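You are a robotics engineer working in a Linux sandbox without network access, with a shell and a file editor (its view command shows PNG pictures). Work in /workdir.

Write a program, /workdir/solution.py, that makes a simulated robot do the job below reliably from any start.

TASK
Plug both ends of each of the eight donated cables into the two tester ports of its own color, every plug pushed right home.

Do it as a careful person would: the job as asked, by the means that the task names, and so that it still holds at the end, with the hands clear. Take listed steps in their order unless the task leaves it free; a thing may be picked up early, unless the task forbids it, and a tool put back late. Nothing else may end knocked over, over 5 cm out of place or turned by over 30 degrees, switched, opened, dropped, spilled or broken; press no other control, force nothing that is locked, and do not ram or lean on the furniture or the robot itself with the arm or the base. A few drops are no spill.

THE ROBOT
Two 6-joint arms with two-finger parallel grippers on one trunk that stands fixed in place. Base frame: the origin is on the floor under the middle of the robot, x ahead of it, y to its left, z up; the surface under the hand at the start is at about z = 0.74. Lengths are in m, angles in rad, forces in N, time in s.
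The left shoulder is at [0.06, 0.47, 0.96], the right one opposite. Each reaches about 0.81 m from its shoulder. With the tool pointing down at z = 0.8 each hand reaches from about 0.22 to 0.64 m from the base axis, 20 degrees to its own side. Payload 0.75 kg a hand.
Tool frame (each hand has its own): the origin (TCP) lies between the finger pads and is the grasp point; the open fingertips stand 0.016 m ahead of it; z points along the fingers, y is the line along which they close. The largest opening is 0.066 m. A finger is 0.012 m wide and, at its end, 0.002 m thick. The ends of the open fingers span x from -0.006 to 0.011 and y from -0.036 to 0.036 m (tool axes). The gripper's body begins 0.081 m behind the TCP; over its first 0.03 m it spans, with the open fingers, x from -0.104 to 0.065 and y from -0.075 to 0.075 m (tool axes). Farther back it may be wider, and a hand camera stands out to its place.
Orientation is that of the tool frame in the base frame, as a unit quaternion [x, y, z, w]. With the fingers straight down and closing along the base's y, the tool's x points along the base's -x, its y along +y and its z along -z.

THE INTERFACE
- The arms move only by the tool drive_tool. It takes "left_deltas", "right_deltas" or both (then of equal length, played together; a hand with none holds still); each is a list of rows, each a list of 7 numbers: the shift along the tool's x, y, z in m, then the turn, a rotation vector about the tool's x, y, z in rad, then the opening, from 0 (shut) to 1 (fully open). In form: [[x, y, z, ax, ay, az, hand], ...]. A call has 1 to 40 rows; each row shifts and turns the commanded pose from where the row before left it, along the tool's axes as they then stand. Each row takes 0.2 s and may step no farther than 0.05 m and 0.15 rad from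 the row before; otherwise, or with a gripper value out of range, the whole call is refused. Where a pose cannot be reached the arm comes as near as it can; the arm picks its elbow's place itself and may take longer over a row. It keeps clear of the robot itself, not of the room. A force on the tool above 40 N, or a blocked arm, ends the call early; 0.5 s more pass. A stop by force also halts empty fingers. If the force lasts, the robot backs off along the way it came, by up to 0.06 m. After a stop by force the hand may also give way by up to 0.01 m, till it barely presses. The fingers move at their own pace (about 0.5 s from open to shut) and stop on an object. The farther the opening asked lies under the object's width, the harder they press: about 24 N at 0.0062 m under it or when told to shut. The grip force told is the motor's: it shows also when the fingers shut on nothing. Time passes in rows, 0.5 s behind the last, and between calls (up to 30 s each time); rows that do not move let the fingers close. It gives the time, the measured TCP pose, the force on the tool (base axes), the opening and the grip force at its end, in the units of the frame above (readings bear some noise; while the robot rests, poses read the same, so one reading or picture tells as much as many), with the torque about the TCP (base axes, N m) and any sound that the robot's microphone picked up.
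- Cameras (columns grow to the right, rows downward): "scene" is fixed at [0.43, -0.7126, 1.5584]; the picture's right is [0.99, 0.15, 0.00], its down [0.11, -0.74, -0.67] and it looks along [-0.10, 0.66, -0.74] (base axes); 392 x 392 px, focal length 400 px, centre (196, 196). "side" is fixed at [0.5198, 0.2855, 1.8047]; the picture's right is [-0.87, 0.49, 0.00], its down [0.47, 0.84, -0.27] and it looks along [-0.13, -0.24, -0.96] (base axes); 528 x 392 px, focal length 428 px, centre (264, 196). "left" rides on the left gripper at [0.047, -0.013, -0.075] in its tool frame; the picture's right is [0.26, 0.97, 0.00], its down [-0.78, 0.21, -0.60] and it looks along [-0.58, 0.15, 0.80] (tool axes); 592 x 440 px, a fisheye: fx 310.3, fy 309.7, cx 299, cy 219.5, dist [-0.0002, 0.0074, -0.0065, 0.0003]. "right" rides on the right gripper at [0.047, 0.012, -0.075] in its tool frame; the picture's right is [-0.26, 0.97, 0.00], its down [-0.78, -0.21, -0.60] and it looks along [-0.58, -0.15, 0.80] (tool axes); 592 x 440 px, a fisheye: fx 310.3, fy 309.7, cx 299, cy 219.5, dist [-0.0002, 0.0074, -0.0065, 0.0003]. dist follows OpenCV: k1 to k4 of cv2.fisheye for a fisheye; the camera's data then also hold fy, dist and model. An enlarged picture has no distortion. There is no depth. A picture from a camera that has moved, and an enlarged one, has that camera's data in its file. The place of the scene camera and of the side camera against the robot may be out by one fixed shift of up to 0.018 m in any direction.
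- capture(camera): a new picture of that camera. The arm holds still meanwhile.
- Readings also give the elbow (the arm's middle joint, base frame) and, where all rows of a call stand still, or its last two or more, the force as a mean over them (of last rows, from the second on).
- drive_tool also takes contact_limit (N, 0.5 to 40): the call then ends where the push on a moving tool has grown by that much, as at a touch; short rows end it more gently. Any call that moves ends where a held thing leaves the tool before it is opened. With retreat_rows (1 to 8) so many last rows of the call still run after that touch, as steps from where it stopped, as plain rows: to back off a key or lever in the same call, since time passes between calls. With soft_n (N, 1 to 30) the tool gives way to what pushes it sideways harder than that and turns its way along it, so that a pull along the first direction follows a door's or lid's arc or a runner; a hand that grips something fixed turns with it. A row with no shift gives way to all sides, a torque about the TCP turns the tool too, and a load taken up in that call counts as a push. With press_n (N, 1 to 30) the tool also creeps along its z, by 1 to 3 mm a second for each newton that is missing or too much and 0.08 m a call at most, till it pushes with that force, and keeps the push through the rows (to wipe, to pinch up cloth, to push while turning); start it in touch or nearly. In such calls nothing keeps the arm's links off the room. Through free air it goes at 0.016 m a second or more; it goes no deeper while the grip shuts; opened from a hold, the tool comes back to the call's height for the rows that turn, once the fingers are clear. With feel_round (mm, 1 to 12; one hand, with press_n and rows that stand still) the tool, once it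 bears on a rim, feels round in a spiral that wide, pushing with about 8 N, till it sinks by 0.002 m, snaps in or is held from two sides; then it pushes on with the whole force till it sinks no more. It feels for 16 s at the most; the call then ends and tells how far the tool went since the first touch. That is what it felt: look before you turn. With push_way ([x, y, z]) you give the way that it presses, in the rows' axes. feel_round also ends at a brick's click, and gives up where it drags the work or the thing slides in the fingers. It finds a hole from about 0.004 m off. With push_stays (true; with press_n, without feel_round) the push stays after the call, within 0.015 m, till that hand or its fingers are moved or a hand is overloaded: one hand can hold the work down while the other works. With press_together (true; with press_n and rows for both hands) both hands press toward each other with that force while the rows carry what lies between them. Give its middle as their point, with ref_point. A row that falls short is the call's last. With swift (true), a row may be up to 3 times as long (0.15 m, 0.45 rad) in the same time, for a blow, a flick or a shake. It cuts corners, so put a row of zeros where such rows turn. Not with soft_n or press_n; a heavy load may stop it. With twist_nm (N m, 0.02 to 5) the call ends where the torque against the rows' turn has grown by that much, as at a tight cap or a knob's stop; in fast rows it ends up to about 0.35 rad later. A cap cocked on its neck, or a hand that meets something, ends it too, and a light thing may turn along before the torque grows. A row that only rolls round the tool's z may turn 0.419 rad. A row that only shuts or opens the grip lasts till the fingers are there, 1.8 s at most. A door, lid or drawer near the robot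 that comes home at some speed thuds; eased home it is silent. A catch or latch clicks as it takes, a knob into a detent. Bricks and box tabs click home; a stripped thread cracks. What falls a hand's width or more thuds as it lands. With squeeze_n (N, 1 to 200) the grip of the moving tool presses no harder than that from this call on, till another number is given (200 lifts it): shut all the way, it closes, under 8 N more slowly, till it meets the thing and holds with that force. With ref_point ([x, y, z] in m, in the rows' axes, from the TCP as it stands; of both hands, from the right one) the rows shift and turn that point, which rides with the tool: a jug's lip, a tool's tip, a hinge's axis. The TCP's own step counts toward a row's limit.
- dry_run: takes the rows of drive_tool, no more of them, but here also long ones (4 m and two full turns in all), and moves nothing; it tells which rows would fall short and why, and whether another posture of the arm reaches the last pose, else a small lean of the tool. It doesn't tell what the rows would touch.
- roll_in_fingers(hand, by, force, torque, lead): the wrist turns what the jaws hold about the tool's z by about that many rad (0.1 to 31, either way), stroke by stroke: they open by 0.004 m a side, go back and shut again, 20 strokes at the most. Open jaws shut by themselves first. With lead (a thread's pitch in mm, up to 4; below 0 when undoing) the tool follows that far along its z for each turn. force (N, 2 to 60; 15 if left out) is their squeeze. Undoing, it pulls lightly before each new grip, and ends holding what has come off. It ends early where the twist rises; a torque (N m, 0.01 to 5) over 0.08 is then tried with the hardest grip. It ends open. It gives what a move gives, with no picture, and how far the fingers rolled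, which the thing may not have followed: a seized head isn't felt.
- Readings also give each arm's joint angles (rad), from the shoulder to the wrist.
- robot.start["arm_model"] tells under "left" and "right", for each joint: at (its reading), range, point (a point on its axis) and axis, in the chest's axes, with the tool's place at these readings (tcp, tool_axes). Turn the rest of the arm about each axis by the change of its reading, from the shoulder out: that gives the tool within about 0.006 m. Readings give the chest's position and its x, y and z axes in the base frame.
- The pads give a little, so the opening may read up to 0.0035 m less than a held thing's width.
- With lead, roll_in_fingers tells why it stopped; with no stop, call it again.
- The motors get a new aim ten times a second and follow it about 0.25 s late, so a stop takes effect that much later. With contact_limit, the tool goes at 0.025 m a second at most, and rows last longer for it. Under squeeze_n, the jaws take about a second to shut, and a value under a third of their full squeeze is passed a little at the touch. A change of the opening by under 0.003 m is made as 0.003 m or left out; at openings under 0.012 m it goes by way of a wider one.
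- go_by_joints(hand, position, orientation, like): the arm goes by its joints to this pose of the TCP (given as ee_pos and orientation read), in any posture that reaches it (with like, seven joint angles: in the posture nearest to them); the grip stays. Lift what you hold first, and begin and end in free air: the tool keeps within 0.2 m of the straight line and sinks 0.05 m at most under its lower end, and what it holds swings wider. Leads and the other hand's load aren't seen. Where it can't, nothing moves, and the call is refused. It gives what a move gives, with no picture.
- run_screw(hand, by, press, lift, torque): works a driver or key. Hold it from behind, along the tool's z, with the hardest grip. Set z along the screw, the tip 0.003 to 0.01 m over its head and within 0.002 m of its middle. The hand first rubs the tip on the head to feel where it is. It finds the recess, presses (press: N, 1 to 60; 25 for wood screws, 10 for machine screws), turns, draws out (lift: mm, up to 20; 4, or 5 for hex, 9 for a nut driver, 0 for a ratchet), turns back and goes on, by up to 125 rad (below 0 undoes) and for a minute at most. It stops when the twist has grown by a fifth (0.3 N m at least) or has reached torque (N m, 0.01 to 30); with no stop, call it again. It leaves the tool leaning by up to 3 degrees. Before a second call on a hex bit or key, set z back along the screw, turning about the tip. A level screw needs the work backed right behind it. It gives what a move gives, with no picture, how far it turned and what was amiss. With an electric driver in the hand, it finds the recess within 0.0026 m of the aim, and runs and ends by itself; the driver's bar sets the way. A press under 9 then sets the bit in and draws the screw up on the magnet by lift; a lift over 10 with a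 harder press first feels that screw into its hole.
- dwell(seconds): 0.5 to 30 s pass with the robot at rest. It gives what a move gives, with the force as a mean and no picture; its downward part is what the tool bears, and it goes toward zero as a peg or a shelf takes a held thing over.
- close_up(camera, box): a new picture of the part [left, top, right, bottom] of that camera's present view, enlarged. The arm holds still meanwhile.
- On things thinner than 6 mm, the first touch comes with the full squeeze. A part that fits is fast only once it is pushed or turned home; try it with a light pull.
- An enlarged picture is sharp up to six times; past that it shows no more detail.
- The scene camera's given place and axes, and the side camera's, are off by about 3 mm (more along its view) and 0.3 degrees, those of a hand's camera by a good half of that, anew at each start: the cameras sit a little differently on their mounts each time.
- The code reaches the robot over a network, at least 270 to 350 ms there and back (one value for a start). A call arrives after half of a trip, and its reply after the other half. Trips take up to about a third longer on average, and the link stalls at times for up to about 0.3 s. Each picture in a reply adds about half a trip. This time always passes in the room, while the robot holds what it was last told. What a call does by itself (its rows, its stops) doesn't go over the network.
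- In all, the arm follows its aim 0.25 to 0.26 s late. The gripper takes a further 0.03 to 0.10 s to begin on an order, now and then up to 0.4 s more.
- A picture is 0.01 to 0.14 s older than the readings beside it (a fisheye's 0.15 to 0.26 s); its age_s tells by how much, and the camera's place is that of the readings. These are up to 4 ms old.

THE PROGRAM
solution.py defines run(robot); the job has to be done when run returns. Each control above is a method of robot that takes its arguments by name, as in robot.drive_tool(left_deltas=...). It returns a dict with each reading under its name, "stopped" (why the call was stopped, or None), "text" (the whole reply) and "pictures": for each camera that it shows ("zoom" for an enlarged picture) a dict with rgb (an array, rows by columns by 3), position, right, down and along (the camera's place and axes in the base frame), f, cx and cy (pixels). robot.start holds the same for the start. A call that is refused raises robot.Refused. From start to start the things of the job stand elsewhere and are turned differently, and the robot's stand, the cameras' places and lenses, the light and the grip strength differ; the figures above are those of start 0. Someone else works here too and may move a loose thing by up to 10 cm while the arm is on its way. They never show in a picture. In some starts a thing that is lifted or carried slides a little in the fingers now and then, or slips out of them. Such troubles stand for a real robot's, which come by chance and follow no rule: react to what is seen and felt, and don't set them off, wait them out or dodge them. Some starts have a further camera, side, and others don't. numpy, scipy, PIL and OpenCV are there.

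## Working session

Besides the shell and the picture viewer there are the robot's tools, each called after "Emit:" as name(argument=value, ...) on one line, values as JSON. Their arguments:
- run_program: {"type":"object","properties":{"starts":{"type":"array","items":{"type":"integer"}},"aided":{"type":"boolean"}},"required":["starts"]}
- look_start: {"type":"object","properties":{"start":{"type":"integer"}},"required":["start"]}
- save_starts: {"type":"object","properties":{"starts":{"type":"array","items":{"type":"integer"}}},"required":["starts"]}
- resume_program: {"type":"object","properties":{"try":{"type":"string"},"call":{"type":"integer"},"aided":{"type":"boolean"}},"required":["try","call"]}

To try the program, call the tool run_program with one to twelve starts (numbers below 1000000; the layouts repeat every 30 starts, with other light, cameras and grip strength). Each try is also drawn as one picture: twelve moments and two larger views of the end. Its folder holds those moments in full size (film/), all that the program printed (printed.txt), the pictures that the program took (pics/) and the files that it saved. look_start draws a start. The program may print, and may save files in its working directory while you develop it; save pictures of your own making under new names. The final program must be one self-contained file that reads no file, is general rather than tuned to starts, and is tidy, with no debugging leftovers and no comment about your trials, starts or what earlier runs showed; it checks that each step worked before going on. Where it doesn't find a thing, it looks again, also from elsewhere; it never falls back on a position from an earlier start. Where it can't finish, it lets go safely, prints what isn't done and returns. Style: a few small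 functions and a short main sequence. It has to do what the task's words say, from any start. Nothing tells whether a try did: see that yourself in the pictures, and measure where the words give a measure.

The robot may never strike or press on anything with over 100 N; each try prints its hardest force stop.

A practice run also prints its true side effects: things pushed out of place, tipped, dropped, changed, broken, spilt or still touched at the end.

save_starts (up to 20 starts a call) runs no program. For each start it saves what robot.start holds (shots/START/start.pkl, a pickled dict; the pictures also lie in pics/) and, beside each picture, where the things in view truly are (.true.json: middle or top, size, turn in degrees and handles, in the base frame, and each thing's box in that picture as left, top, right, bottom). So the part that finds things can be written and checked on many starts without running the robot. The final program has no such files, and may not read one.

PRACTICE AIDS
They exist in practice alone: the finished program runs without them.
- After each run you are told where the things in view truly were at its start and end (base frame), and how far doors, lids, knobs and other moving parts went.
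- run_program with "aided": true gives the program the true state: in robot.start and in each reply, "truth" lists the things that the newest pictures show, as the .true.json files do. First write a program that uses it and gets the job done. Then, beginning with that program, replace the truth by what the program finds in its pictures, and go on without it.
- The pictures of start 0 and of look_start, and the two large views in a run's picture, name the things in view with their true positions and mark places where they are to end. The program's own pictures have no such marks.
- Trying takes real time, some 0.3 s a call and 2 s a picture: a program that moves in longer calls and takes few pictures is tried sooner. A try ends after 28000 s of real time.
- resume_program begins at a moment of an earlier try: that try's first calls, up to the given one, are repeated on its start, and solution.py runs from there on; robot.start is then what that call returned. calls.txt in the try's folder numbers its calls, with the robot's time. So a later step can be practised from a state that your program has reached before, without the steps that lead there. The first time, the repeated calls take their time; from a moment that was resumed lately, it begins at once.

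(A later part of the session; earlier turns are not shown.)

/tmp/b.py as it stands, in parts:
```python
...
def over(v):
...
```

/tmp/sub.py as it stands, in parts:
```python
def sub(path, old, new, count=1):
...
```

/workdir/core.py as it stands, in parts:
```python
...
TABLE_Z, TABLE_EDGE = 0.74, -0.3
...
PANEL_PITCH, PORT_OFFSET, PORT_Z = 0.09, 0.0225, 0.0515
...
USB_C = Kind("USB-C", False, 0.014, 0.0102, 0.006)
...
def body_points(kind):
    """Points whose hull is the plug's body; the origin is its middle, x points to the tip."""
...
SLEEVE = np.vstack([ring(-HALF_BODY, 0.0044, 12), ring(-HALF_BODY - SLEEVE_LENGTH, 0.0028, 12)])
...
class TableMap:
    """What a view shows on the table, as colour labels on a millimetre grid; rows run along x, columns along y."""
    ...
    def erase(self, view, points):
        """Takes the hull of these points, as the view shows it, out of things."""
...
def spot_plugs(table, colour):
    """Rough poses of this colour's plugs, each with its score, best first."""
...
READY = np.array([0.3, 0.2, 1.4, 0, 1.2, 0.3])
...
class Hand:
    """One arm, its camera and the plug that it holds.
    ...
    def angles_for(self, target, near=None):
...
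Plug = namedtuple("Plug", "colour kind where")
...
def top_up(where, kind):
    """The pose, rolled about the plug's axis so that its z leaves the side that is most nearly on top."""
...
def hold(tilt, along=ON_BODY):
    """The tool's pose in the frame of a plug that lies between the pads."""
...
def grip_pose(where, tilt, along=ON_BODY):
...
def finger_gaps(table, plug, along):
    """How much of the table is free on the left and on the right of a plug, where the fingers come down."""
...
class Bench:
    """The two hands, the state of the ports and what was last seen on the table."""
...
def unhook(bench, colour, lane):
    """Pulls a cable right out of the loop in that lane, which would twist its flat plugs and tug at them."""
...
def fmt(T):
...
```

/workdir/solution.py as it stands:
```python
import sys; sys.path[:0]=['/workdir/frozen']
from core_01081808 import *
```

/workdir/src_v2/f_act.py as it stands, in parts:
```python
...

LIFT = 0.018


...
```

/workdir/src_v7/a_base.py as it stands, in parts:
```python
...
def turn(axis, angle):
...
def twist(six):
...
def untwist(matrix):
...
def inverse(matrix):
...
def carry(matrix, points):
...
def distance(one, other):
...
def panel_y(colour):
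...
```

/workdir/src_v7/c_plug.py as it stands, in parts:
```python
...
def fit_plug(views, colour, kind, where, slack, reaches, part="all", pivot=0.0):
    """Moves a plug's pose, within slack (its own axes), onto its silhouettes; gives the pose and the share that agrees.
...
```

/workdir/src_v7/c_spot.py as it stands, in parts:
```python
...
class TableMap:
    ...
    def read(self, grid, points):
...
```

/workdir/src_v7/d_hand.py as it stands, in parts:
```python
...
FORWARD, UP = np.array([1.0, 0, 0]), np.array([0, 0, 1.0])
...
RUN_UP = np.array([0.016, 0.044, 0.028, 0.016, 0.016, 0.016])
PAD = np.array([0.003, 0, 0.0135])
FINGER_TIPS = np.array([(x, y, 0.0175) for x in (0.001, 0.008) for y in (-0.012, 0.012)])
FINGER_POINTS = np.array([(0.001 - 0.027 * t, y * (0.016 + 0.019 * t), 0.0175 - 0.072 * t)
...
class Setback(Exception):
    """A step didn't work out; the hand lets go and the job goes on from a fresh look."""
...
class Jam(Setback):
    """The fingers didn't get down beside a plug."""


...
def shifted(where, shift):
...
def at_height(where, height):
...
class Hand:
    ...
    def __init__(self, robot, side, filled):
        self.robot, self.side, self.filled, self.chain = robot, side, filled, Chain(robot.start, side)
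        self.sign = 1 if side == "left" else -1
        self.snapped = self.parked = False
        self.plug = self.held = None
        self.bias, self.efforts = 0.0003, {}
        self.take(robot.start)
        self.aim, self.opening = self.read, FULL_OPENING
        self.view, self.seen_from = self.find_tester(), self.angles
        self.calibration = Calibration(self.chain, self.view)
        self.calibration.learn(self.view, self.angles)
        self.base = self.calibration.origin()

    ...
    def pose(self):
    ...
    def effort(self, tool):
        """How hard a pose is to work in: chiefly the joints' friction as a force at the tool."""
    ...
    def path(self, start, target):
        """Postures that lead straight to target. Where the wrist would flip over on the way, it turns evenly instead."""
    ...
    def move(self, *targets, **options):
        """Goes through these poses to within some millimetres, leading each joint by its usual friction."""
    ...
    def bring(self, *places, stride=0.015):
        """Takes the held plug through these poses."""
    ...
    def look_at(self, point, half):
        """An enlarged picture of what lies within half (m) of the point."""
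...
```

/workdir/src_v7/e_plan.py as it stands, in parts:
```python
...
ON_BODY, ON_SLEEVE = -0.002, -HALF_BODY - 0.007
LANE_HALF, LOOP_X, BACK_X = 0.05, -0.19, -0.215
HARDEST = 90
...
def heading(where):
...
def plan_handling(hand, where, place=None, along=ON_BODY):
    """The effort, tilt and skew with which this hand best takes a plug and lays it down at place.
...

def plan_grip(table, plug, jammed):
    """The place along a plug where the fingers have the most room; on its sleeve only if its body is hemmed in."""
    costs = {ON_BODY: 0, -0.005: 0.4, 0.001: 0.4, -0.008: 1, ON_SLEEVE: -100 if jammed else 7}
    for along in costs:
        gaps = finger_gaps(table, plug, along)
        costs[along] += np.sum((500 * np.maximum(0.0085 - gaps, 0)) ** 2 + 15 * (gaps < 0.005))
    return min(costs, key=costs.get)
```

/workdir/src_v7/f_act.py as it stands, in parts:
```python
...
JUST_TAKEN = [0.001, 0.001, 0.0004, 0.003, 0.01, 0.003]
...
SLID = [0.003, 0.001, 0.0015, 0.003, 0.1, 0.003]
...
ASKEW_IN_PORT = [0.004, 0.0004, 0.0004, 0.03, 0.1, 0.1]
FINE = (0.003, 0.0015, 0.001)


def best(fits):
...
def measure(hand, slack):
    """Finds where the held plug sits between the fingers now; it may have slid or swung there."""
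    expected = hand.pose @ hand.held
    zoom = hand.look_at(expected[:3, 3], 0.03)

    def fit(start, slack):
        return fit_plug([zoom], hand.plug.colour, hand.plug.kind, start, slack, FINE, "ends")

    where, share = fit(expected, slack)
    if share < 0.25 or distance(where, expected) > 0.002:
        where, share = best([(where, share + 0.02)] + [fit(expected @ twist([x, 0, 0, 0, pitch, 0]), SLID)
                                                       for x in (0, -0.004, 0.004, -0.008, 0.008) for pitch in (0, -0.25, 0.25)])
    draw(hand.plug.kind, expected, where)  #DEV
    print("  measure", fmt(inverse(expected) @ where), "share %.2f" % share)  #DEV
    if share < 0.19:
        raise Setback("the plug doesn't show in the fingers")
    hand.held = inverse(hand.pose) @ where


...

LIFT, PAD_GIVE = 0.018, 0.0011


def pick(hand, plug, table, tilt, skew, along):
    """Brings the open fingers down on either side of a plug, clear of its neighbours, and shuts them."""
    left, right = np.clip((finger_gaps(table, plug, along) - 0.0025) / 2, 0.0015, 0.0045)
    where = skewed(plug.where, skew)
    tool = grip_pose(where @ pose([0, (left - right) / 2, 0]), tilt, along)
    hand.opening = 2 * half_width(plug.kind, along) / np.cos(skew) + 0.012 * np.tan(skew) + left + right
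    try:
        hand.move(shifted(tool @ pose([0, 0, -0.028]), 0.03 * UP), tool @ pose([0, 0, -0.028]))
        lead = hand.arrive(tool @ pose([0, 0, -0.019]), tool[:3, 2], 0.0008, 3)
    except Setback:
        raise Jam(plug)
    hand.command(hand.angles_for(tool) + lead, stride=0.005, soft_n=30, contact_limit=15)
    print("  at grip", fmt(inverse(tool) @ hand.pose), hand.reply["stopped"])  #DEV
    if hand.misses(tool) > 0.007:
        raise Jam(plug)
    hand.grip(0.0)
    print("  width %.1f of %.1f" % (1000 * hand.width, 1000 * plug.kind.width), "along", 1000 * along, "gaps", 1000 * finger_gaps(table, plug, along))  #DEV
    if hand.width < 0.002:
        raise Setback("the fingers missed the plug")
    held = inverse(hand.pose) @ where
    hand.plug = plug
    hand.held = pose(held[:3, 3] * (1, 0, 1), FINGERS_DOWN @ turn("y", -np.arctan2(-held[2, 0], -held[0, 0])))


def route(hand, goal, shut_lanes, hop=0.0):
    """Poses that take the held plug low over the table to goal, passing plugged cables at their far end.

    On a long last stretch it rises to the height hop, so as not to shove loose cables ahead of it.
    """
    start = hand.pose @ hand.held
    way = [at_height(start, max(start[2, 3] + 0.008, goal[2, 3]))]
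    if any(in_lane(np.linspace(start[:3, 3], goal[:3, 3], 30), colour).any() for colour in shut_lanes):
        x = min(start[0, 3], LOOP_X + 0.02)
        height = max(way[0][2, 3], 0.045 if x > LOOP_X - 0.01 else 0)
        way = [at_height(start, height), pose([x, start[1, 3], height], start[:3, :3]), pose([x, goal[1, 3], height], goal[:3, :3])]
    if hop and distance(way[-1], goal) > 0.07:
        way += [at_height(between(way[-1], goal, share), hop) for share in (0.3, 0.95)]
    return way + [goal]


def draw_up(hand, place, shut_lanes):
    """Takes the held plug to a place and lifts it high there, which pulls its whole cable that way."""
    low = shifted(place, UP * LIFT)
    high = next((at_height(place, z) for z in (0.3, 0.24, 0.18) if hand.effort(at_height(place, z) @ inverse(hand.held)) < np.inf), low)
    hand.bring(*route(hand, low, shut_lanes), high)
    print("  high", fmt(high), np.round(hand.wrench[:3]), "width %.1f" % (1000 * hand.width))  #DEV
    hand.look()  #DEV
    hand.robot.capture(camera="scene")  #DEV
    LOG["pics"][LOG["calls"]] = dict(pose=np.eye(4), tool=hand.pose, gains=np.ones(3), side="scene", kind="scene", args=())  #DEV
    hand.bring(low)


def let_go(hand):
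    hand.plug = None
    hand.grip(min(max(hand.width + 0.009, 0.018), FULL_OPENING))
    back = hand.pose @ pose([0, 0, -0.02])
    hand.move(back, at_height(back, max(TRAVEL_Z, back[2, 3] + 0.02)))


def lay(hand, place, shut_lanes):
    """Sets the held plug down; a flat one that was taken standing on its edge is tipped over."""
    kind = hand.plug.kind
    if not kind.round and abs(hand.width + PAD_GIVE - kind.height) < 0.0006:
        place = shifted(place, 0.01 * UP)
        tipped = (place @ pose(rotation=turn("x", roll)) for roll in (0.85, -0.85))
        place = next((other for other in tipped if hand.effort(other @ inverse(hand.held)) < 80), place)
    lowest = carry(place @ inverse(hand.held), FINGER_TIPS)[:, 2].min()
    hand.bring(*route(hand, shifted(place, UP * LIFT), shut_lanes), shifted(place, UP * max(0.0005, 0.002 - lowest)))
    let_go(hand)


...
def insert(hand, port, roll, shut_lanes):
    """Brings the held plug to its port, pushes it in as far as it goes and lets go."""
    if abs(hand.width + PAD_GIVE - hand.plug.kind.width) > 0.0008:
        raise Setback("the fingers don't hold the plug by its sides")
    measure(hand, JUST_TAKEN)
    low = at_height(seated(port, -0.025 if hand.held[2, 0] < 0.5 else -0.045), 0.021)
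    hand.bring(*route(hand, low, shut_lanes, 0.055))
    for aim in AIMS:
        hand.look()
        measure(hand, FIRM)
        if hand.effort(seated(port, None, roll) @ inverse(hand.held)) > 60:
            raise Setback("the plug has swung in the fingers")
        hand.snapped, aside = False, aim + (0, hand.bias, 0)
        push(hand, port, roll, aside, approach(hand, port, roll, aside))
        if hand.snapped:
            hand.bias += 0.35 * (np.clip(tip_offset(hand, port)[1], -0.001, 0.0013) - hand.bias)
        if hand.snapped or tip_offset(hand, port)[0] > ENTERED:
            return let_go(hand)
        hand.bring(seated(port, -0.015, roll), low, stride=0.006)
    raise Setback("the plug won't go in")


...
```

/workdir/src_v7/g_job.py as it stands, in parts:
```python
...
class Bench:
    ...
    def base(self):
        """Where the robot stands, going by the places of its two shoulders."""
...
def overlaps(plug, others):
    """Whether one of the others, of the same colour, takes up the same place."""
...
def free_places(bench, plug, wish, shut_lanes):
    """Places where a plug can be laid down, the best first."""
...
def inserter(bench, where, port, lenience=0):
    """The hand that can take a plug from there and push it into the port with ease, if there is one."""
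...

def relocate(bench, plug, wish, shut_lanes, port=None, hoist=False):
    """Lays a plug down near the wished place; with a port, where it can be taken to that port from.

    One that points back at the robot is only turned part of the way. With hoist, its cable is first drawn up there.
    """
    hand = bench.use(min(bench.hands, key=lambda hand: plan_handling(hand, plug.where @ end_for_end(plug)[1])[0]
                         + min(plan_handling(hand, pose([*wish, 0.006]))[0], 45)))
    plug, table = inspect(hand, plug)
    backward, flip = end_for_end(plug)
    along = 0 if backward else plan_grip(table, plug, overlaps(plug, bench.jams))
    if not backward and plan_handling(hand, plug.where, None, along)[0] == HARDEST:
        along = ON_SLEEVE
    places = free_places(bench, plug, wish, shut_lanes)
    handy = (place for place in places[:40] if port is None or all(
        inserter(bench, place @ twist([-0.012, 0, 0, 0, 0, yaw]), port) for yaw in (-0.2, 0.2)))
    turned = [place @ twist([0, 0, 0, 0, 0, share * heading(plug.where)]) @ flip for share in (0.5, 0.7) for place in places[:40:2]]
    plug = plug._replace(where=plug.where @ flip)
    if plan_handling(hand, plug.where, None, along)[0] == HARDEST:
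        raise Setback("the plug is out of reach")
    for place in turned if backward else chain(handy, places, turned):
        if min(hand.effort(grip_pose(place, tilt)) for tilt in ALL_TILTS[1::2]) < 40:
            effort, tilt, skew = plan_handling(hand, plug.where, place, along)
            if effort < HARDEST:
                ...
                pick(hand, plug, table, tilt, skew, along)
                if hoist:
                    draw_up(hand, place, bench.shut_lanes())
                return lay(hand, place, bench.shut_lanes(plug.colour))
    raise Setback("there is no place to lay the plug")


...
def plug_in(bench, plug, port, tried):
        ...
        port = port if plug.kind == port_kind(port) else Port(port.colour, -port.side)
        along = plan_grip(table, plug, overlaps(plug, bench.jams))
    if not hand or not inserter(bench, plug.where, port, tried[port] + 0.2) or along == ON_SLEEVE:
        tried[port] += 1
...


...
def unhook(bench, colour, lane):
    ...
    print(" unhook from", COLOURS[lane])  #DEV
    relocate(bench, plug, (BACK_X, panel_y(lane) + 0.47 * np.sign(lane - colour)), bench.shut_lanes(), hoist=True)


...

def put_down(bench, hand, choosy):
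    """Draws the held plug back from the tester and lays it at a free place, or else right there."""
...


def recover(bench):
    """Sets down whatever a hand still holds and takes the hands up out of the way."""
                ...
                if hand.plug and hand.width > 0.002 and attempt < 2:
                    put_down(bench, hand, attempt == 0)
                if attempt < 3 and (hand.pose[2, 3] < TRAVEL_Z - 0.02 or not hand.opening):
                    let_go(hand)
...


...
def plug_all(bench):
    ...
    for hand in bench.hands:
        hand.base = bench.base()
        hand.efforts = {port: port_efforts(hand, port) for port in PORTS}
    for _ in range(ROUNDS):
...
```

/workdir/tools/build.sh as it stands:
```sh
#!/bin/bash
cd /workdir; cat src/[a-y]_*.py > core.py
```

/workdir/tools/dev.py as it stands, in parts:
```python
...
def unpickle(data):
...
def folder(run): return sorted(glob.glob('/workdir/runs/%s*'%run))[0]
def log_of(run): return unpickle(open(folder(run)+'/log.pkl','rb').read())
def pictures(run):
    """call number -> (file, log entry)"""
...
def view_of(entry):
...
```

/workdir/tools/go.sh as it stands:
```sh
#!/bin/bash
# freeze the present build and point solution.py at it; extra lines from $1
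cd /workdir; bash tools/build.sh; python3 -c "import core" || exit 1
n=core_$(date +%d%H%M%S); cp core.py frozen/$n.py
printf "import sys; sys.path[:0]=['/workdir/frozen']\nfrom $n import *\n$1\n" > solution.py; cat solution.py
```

View /workdir/v/a.png

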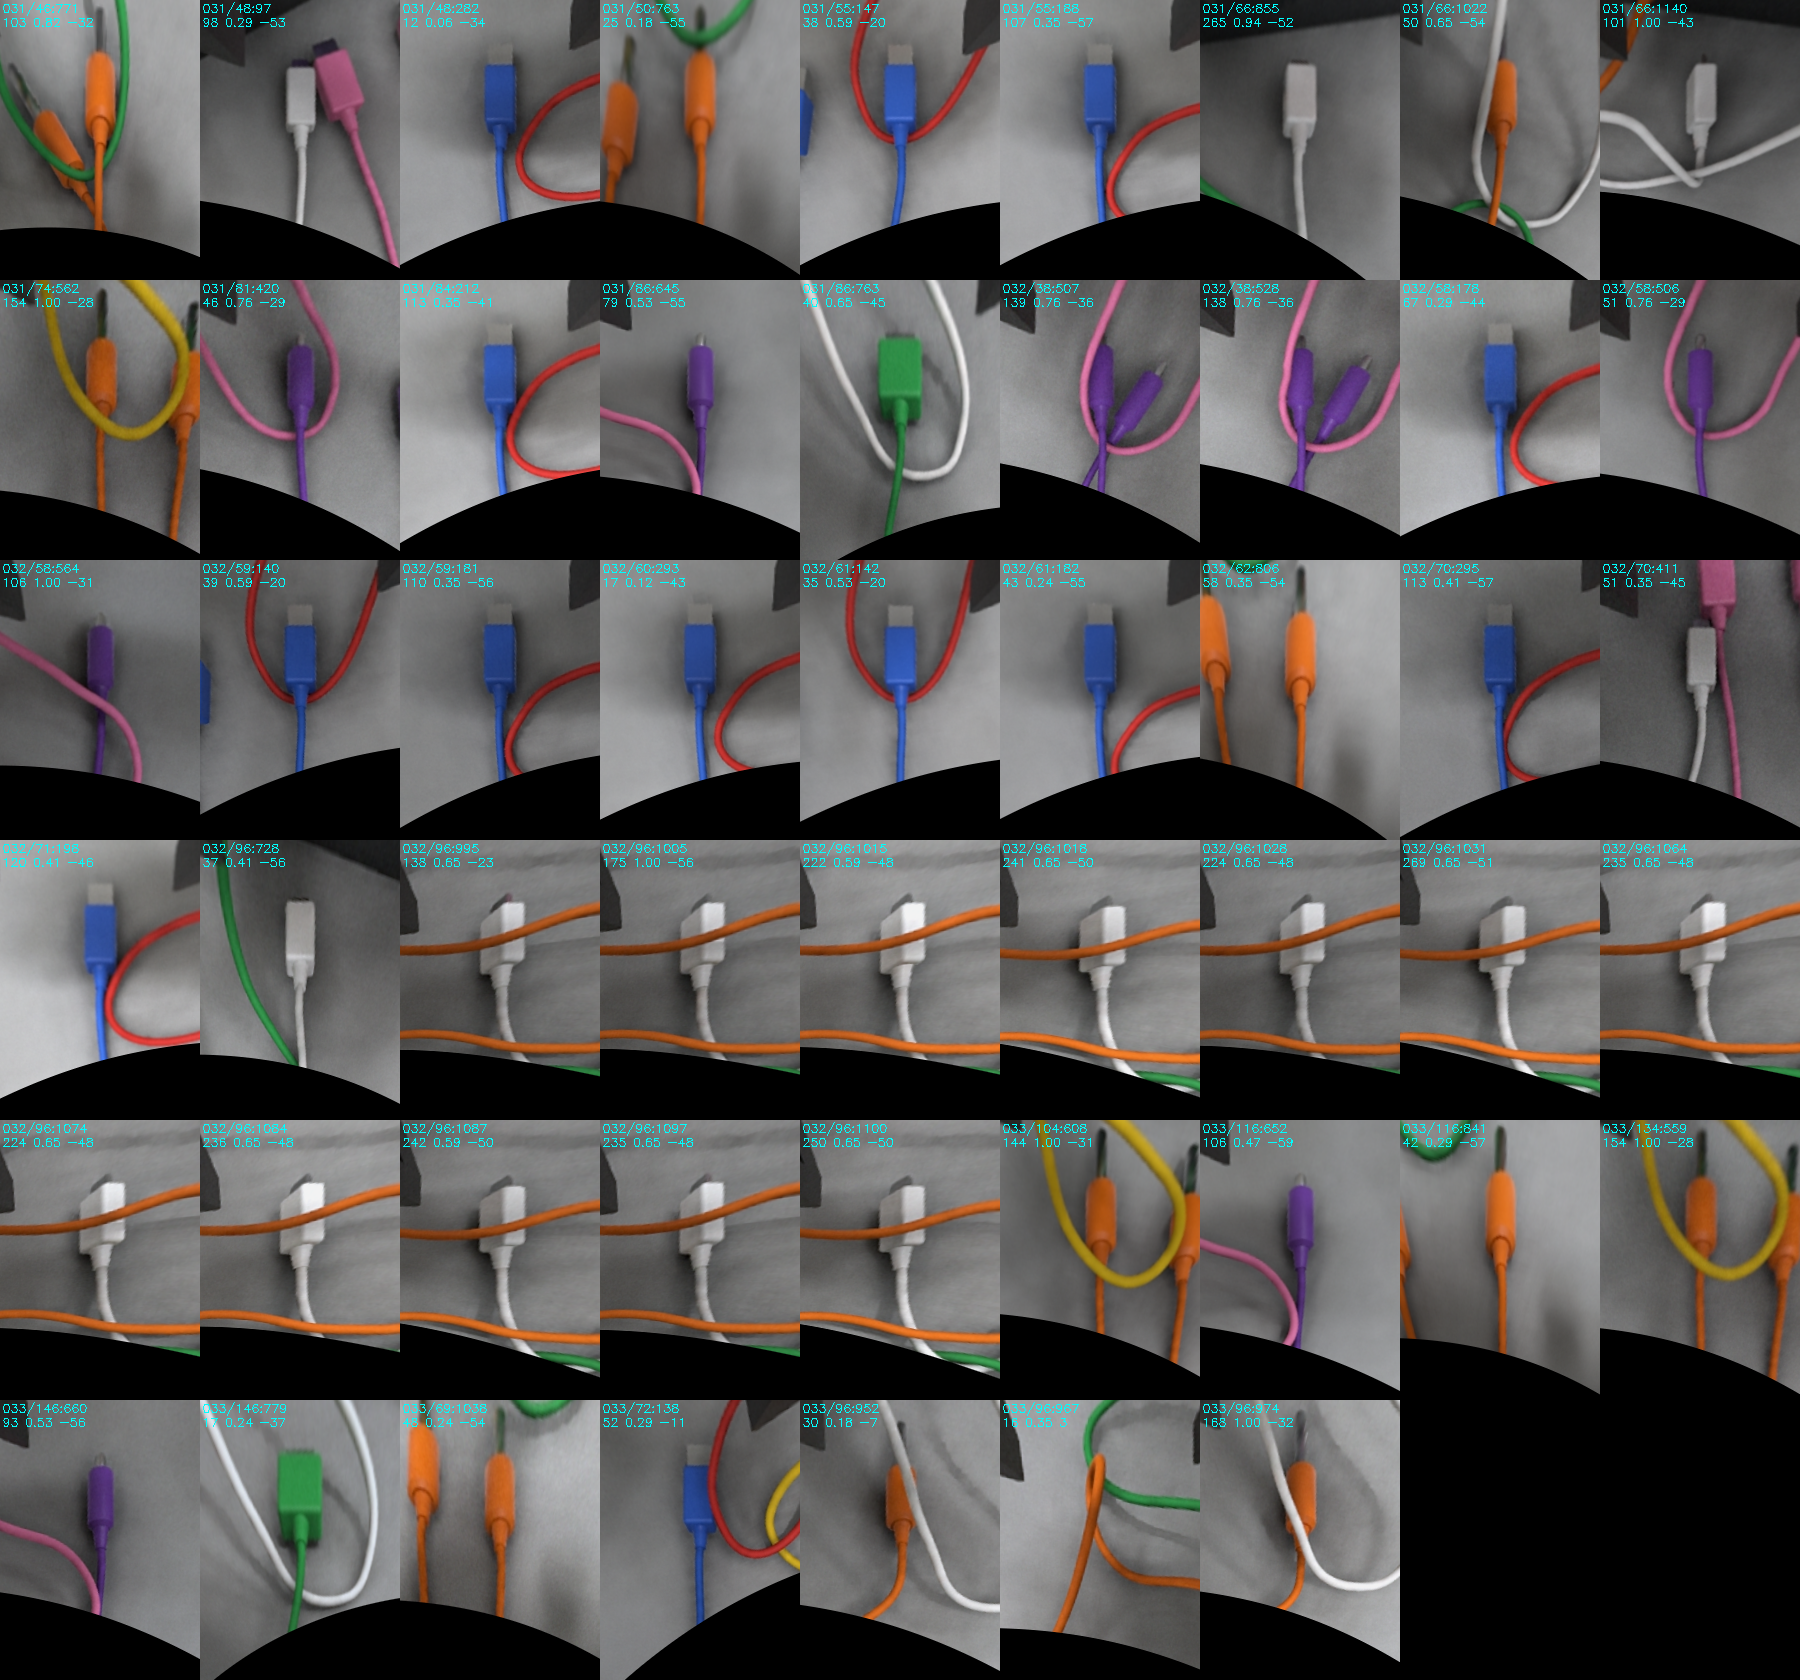

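```bash
cd /workdir && cat > /tmp/e2.py <<'E'
import sys; sys.path.insert(0,'/tmp')
from sub import sub
F,G,P,H,Y='src/f_act.py','src/g_job.py','src/e_plan.py','src/d_hand.py','src/y_dev.py'
# measure
sub(F,'''    def fit(start, slack):
        return fit_plug([zoom], hand.plug.colour, hand.plug.kind, start, slack, FINE, "ends")

    where, share = fit(expected, slack)
    if share < 0.25 or distance(where, expected) > 0.002:
        where, share = best([(where, share + 0.02)] + [fit(expected @ twist([x, 0, 0, 0, pitch, 0]), SLID)
                                                       for x in (0, -0.004, 0.004, -0.008, 0.008) for pitch in (0, -0.25, 0.25)])
''','''    def fit(start, slack):
        return fit_plug([zoom], hand.plug.colour, hand.plug.kind, start, slack, FINE, "ends")

    where, share = fit(expected, slack)
    if share < 0.25 or distance(where, expected) > 0.002:
        fits = [(where, share + 0.02)] + [fit(expected @ twist([x, 0, 0, 0, pitch, 0]), SLID)
                                          for x in (0, -0.004, 0.004, -0.008, 0.008) for pitch in (0, -0.25, 0.25)]
        where, share = max(fits, key=lambda fit: fit[1] - np.linalg.norm(untwist(inverse(expected) @ fit[0]) * SLIP_COSTS))
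''')
sub(F,'''FINE = (0.003, 0.0015, 0.001)
''','''SLIP_COSTS = [8, 8, 8, 0.5, 0.5, 0.5]
FINE = (0.003, 0.0015, 0.001)
''')
sub(F,'''    expected = hand.pose @ hand.held
    zoom = hand.look_at(expected[:3, 3], 0.03)
''','''    if abs(hand.width + PAD_GIVE - hand.plug.kind.width) > 0.0008:
        raise Setback("the fingers don't hold the plug by its sides")
    expected = hand.pose @ hand.held
    zoom = hand.look_at(expected[:3, 3], 0.03)
''')
sub(F,'''    if abs(hand.width + PAD_GIVE - hand.plug.kind.width) > 0.0008:
        raise Setback("the fingers don't hold the plug by its sides")
    measure(hand, JUST_TAKEN)
''','''    measure(hand, JUST_TAKEN)
''')
sub(F,'if share < 0.19:','if share < 0.13:')
sub(F,'LIFT, PAD_GIVE = 0.018, 0.0011\n','LIFT = 0.018\n')
sub(H,'PAD = np.array([0.003, 0, 0.0135])\n','PAD, PAD_GIVE = np.array([0.003, 0, 0.0135]), 0.0011\n')
# route
sub(F,'x = min(start[0, 3], LOOP_X + 0.02)','x = np.clip(start[0, 3], BACK_X, LOOP_X + 0.02)')
# hoist out
s=open(F).read(); a=s.index('def draw_up'); b=s.index('def let_go'); open(F,'w').write(s[:a]+s[b:])
# tipping
sub(F,'''    """Sets the held plug down; a flat one that was taken standing on its edge is tipped over."""''',
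'''    """Sets the held plug down; a flat one that was taken standing on its edge is tipped over, each time the other way."""''')
sub(F,'''        place = shifted(place, 0.01 * UP)
        tipped = (place @ pose(rotation=turn("x", roll)) for roll in (0.85, -0.85))
''','''        place, hand.tipping = shifted(place, 0.01 * UP), -hand.tipping
        tipped = (place @ pose(rotation=turn("x", roll)) for roll in (hand.tipping, -hand.tipping))
''')
sub(H,'self.bias, self.efforts = 0.0003, {}','self.bias, self.tipping, self.efforts = 0.0003, -0.85, {}')
sub(Y,'        hand.base = bench.base()\n','        hand.base, hand.tipping = bench.base(), -0.85\n')
# cable grip
sub(P,'''def plan_grip(table, plug, jammed):
    """The place along a plug where the fingers have the most room; on its sleeve only if its body is hemmed in."""
''','''def labels_around(table, plug, x, y):
    return table.read(table.labels, carry(plug.where, np.dstack([x, y, 0 * x])))


def onto_cable(table, plug, along):
    """The plug, shifted so that its axis goes through its cable at that place."""
    x, y = np.mgrid[along - 0.005:along + 0.005:0.001, -0.012:0.0121:0.001]
    mine = labels_around(table, plug, x, y) == plug.colour
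    point = carry(plug.where, [0, np.median(y[mine]) if mine.any() else 0, 0])
    return plug._replace(where=pose([*point[:2], 0.003], turn("z", heading(plug.where))))


def plan_grip(table, plug, jammed, shut_lanes):
    """The place along a plug where the fingers have the most room; on its sleeve only if its body is hemmed in.

    If a plugged-in cable lies across its neck, the place is behind that one, so that the fingers don't catch it.
    """
    x, y = np.mgrid[-0.04:0.005:0.001, -0.007:0.0071:0.001]
    across = np.isin(labels_around(table, plug, x, y), list(shut_lanes))
    if across.any(0).all() and not jammed:
        return min(x[across].min() - 0.013, ON_SLEEVE)
''')
sub(F,'''    if hand.width < 0.002:
        raise Setback("the fingers missed the plug")
''','''    if hand.width < 0.001:
        raise Jam(plug)
''')
sub(H,'''    """The fingers didn't get down beside a plug."""''','''    """The fingers didn't get hold of a plug."""''')
sub(G,'''def relocate(bench, plug, wish, shut_lanes, port=None, hoist=False):
    """Lays a plug down near the wished place; with a port, where it can be taken to that port from.

    One that points back at the robot is only turned part of the way. With hoist, its cable is first drawn up there.
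    """
''','''def take_up(bench, plug, wish, shut_lanes, port=None):
    """Picks a plug up; gives the hand and a place for it near the wished one, from which it can be taken to the port.

    One that points back at the robot is only turned part of the way; one under another cable is only drawn out.
    """
''')
sub(G,'''    along = 0 if backward else plan_grip(table, plug, overlaps(plug, bench.jams))
    if not backward and plan_handling(hand, plug.where, None, along)[0] == HARDEST:
        along = ON_SLEEVE
''','''    along = 0 if backward else plan_grip(table, plug, overlaps(plug, bench.jams), bench.shut_lanes(plug.colour))
    if not backward and plan_handling(hand, plug.where, None, along)[0] == HARDEST:
        along = ON_SLEEVE
    if along < ON_SLEEVE:
        plug, wish, port = onto_cable(table, plug, along), carry(plug.where, -0.12 * FORWARD)[:2], None
''')
sub(G,'''                if hoist:
                    draw_up(hand, place, bench.shut_lanes())
                return lay(hand, place, bench.shut_lanes(plug.colour))
    raise Setback("there is no place to lay the plug")
''','''                return hand, place
    raise Setback("there is no place to lay the plug")


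def relocate(bench, plug, wish, shut_lanes, port=None):
    lay(*take_up(bench, plug, wish, shut_lanes, port), bench.shut_lanes(plug.colour))


def put_down(bench, hand, y=None):
    """Lays the held plug at a free place near y, or else right where it is."""
    where, shut_lanes = hand.pose @ hand.held, bench.shut_lanes(hand.plug.colour)
    places = [] if y is None else free_places(bench, hand.plug, (-0.14, y), shut_lanes)[::3]
    lay(hand, next((place for place in places if hand.effort(place @ inverse(hand.held)) < 60), at_height(where, 0.007)), shut_lanes)
''')
sub(G,'''        along = plan_grip(table, plug, overlaps(plug, bench.jams))
    if not hand or not inserter(bench, plug.where, port, tried[port] + 0.2) or along == ON_SLEEVE:''','''        along = plan_grip(table, plug, overlaps(plug, bench.jams), bench.shut_lanes(plug.colour))
    if not hand or not inserter(bench, plug.where, port, tried[port] + 0.2) or along <= ON_SLEEVE:''')
sub(G,'''    relocate(bench, plug, (BACK_X, panel_y(lane) + 0.47 * np.sign(lane - colour)), bench.shut_lanes(), hoist=True)
''','''    side = np.sign(lane - colour)
    hand, far = take_up(bench, plug, (BACK_X, panel_y(lane) + 0.46 * side), bench.shut_lanes())
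    hand.bring(*route(hand, shifted(far, UP * LIFT), bench.shut_lanes()), shifted(far, 0.045 * (FORWARD + UP)))
    put_down(bench, hand, panel_y(colour) + side * PORT_OFFSET)
''')
s=open(G).read(); a=s.index('def put_down(bench, hand, choosy)'); b=s.index('def recover'); open(G,'w').write(s[:a]+s[b:])
sub(G,'''                    put_down(bench, hand, attempt == 0)
''','''                    x, y = hand.pose[:2, 3]
                    hand.move(shifted(hand.pose, FORWARD * (np.clip(x, TABLE_EDGE + 0.04, -0.08) - x)), stride=0.01)
                    put_down(bench, hand, None if attempt else y)
''')
E
python3 /tmp/e2.py && bash tools/build.sh && python3 -c "import core" && grep -h 'width' runs/03[0-3]_*/printed.txt | awk '$1=="width"{d=$2+1.1-$4; printf "%.1f\n", d}' | sort -n | uniq -c | awk '{printf "%s:%s ",$2,$1}'
```

```text
-15.9:1 -13.0:1 -12.9:18 -11.7:3 -10.5:1 -10.2:1 -10.1:1 -9.8:1 -9.0:1 -8.7:2 -8.6:1 -8.5:5 -8.4:2 -8.3:1 -7.8:1 -7.7:1 -7.6:1 -7.5:1 -6.0:2 -5.8:1 -5.6:1 -3.6:1 -3.5:1 -3.4:1 -3.3:5 -0.9:1 -0.7:4 -0.6:2 -0.5:33 -0.4:29 -0.3:120 -0.2:148 -0.1:367 -0.0:28 0.0:307 0.1:220 0.2:44 0.3:6 0.4:3 0.5:2 0.7:1 0.9:1 1.4:1 2.1:1 3.3:1 5.7:1 13.4:1 15.6:1 
```

```bash
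cd /workdir && cat > /tmp/t23.py <<'E'
import sys; sys.path[:0]=['/workdir','/workdir/tools']
from dev import *
from core import *
import os
# grip width while holding a plug during insertion: how far from nominal after the first measure?
from collections import Counter
C=Counter()
for f in sorted(glob.glob('/workdir/runs/03[1-3]_*')):
    L=log_of(os.path.basename(f)); D=L['drives']
    for a,b in zip(D,D[1:]):
        if a['plug'] is not None and b['plug'] is not None and a['held'] is not None and b['call']-a['call']==3 and abs((a['pose']@a['held'])[2,3]-0.021)<0.006:
            d=1000*(a['width']+PAD_GIVE-a['plug'].kind.width); C[round(d,1)]+=1
            if abs(d)>0.6: print(f[-14:],a['call'],a['plug'].kind.name,round(d,1))
print(sorted(C.items()))
E
python3 /tmp/t23.py
```

```text
[(-0.5, 14), (-0.4, 12), (-0.3, 73), (-0.2, 55), (-0.1, 172), (0.0, 139), (0.1, 108), (0.2, 16), (0.3, 1), (0.5, 1)]
```

```bash
cd /workdir && cat > /tmp/t24.py <<'E'
import sys; sys.path[:0]=['/workdir','/workdir/tools']
from dev import *
from core import *
import core, zlib
def pick(hand,plug,table,tilt,skew,along):
    print('pick',hand.side,fmt(plug.where),tilt,skew,along, finger_gaps(table,plug,along)); hand.plug=plug; hand.held=inverse(hold(tilt,along)); hand.angles=hand.angles_for(grip_pose(plug.where,tilt,along),READY)
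core.pick=pick
def bring(hand,*places,stride=0):
    print([ (fmt(p)[[0,1,2,5]].tolist(), np.round(hand.effort(p@inverse(hand.held)))) for p in places]); hand.angles=hand.angles_for(places[-1]@inverse(hand.held),READY)
Hand.bring=bring; Hand.look=lambda h:None; core.let_go=lambda h:None; Bench.use=lambda b,h:h
def state(name,n):
    b=unpickle(zlib.decompress(open(folder(name)+'/state_%d.z'%n,'rb').read()))
    P=pictures(name)
    b.tables=[TableMap(view_of(P[k])) for k in range(n+1,n+8) if k in P and P[k][1]['kind']=='look' and abs(P[k][1]['tool'][2,3]-0.19)<0.015]
    for h in b.hands: h.base=b.base(); h.tipping=0.85
    return b,P
for name,n in (('032_start96',673),('032_start69',702)):
    b,P=state(name,n)
    b.plugs=[Plug(5,USB_C,w) for s,w in spot_plugs(b.tables[1],5)]
    core.inspect=lambda hand,plug:(plug,b.tables[1])
    unhook(b,5,3)
for name,l,c in (('033_start104',608,4),('033_start134',559,4),('032_start58',564,6),('033_start96',974,4),('031_start46',771,4)):
    F=folder(name); n=max(k for k in (int(f.split('_')[-1][:-2]) for f in glob.glob(F+'/state_*.z')) if k<=l)
    b,P=state(name,n); z=min(k for k in P if k>l); kind,where,_=P[z][1]['draw'][0]
    v=view_of(P[l]); t=TableMap(v)
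    for part in (body_points(kind),SLEEVE): t.erase(v,carry(where,part))
    plug=Plug(c,kind,top_up(where,kind)); core.inspect=lambda hand,plug:(plug,t); b.plugs=[plug]
    print(name,fmt(plug.where))
    relocate(b,plug,(-0.14,0),b.shut_lanes(c))
E
python3 /tmp/t24.py
```

```text
 unhook from green
  to [-215. -420.    0.] right tilt 7 skew 0
pick right [-123.  -127.     6.     0.     0.   -52.5] 0.12217304763960307 0 -0.002 [0.01 0.01]
[([-123.0, -127.0, 45.0, -52.5], np.float64(21.0)), ([-170.0, -127.0, 45.0, -52.5], np.float64(21.0)), ([-170.0, -420.0, 45.0, 0.0], np.float64(24.0)), ([-215.0, -420.0, 23.1, 0.0], np.float64(32.0)), ([-170.0, -420.0, 50.1, 0.0], np.float64(24.0))]
[([-170.0, -420.0, 58.1, -0.0], np.float64(23.0)), ([-170.0, -420.0, 58.1, -0.0], np.float64(23.0)), ([-170.0, -160.0, 58.1, 0.0], np.float64(21.0)), ([-135.0, -160.0, 23.1, 0.0], np.float64(21.0)), ([-135.0, -160.0, 6.6, 0.0], np.float64(21.0))]
 unhook from green
  to [-215. -420.    0.] right tilt 0 skew 0
pick right [-115.5 -105.     6.     0.     0.   -67.5] 0.0 0 -0.005 [0.01 0.01]
[([-115.5, -105.0, 45.0, -67.5], np.float64(29.0)), ([-170.0, -105.0, 45.0, -67.5], np.float64(25.0)), ([-170.0, -420.0, 45.0, 0.0], np.float64(21.0)), ([-215.0, -420.0, 23.1, 0.0], np.float64(22.0)), ([-170.0, -420.0, 50.1, 0.0], np.float64(21.0))]
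[([-170.0, -420.0, 58.1, 0.0], np.float64(21.0)), ([-170.0, -420.0, 58.1, 0.0], np.float64(21.0)), ([-170.0, -160.0, 58.1, 0.0], np.float64(22.0)), ([-145.0, -160.0, 23.1, 0.0], np.float64(23.0)), ([-145.0, -160.0, 6.0, 0.0], np.float64(23.0))]
033_start104 [-93.4  74.3   7.4   0.    0.    5.5]
  to [-215.   60.    0.] right tilt -10 skew 0
pick right [-93.4  74.3   3.    0.    0.    5.5] -0.17453292519943295 0 -0.044 [0.01 0.01]
[([-93.4, 74.3, 25.3, 5.5], np.float64(47.0)), ([-215.0, 60.0, 25.3, 0.0], np.float64(25.0)), ([-215.0, 60.0, 7.8, 0.0], np.float64(25.0))]
033_start134 [-93.5  74.2   7.4   0.   -0.    6.1]
  to [-215.   60.    0.] right tilt -10 skew 22
pick right [-93.5  74.2   3.    0.    0.    6.1] -0.17453292519943295 0.4 -0.04 [0.01 0.01]
[([-93.5, 74.2, 25.3, 6.1], np.float64(49.0)), ([-215.0, 60.0, 25.3, 0.0], np.float64(25.0)), ([-215.0, 60.0, 7.8, 0.0], np.float64(25.0))]
032_start58 [-130.  -361.3    6.4    0.    -0.   -66.7]
  to [-175. -250.    0.] right tilt 0 skew 0
pick right [-130.  -361.3    3.     0.     0.   -66.7] 0.0 0 -0.042 [0.01 0.01]
[([-130.0, -361.3, 45.0, -66.7], np.float64(21.0)), ([-170.0, -361.3, 45.0, -66.7], np.float64(23.0)), ([-170.0, -250.0, 45.0, 0.0], np.float64(22.0)), ([-175.0, -250.0, 24.4, 0.0], np.float64(22.0)), ([-175.0, -250.0, 6.9, 0.0], np.float64(23.0))]
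033_start96 [-105.5 -112.7   10.7    0.     9.7  -38.1]
  to [-195.  -40.    0.] right tilt 7 skew 0
pick right [-104.2 -111.1    3.     0.     0.   -38.1] 0.12217304763960307 0 -0.043 [0.   0.01]
[([-104.2, -111.1, 45.0, -38.1], np.float64(21.0)), ([-170.0, -111.1, 45.0, -38.1], np.float64(21.0)), ([-170.0, -40.0, 45.0, 0.0], np.float64(21.0)), ([-195.0, -40.0, 25.3, 0.0], np.float64(21.0)), ([-195.0, -40.0, 7.8, 0.0], np.float64(21.0))]
031_start46 [-141.9   48.9   10.8    0.     8.9  -21.9]
  to [-135.  -20.    0.] left tilt 40 skew 0
pick left [-141.9   48.9   10.8    0.     8.9  -21.9] 0.6981317007977318 0 -0.002 [0.01 0.  ]
[([-141.9, 48.9, 45.0, -21.9], np.float64(22.0)), ([-170.0, 48.9, 45.0, -21.9], np.float64(22.0)), ([-170.0, -20.0, 45.0, 0.0], np.float64(27.0)), ([-135.0, -20.0, 25.3, 0.0], np.float64(28.0)), ([-135.0, -20.0, 8.3, 0.0], np.float64(29.0))]
```

```bash
cd /workdir && bash tools/go.sh
```

```text
import sys; sys.path[:0]=['/workdir/frozen']
from core_01091124 import *
```

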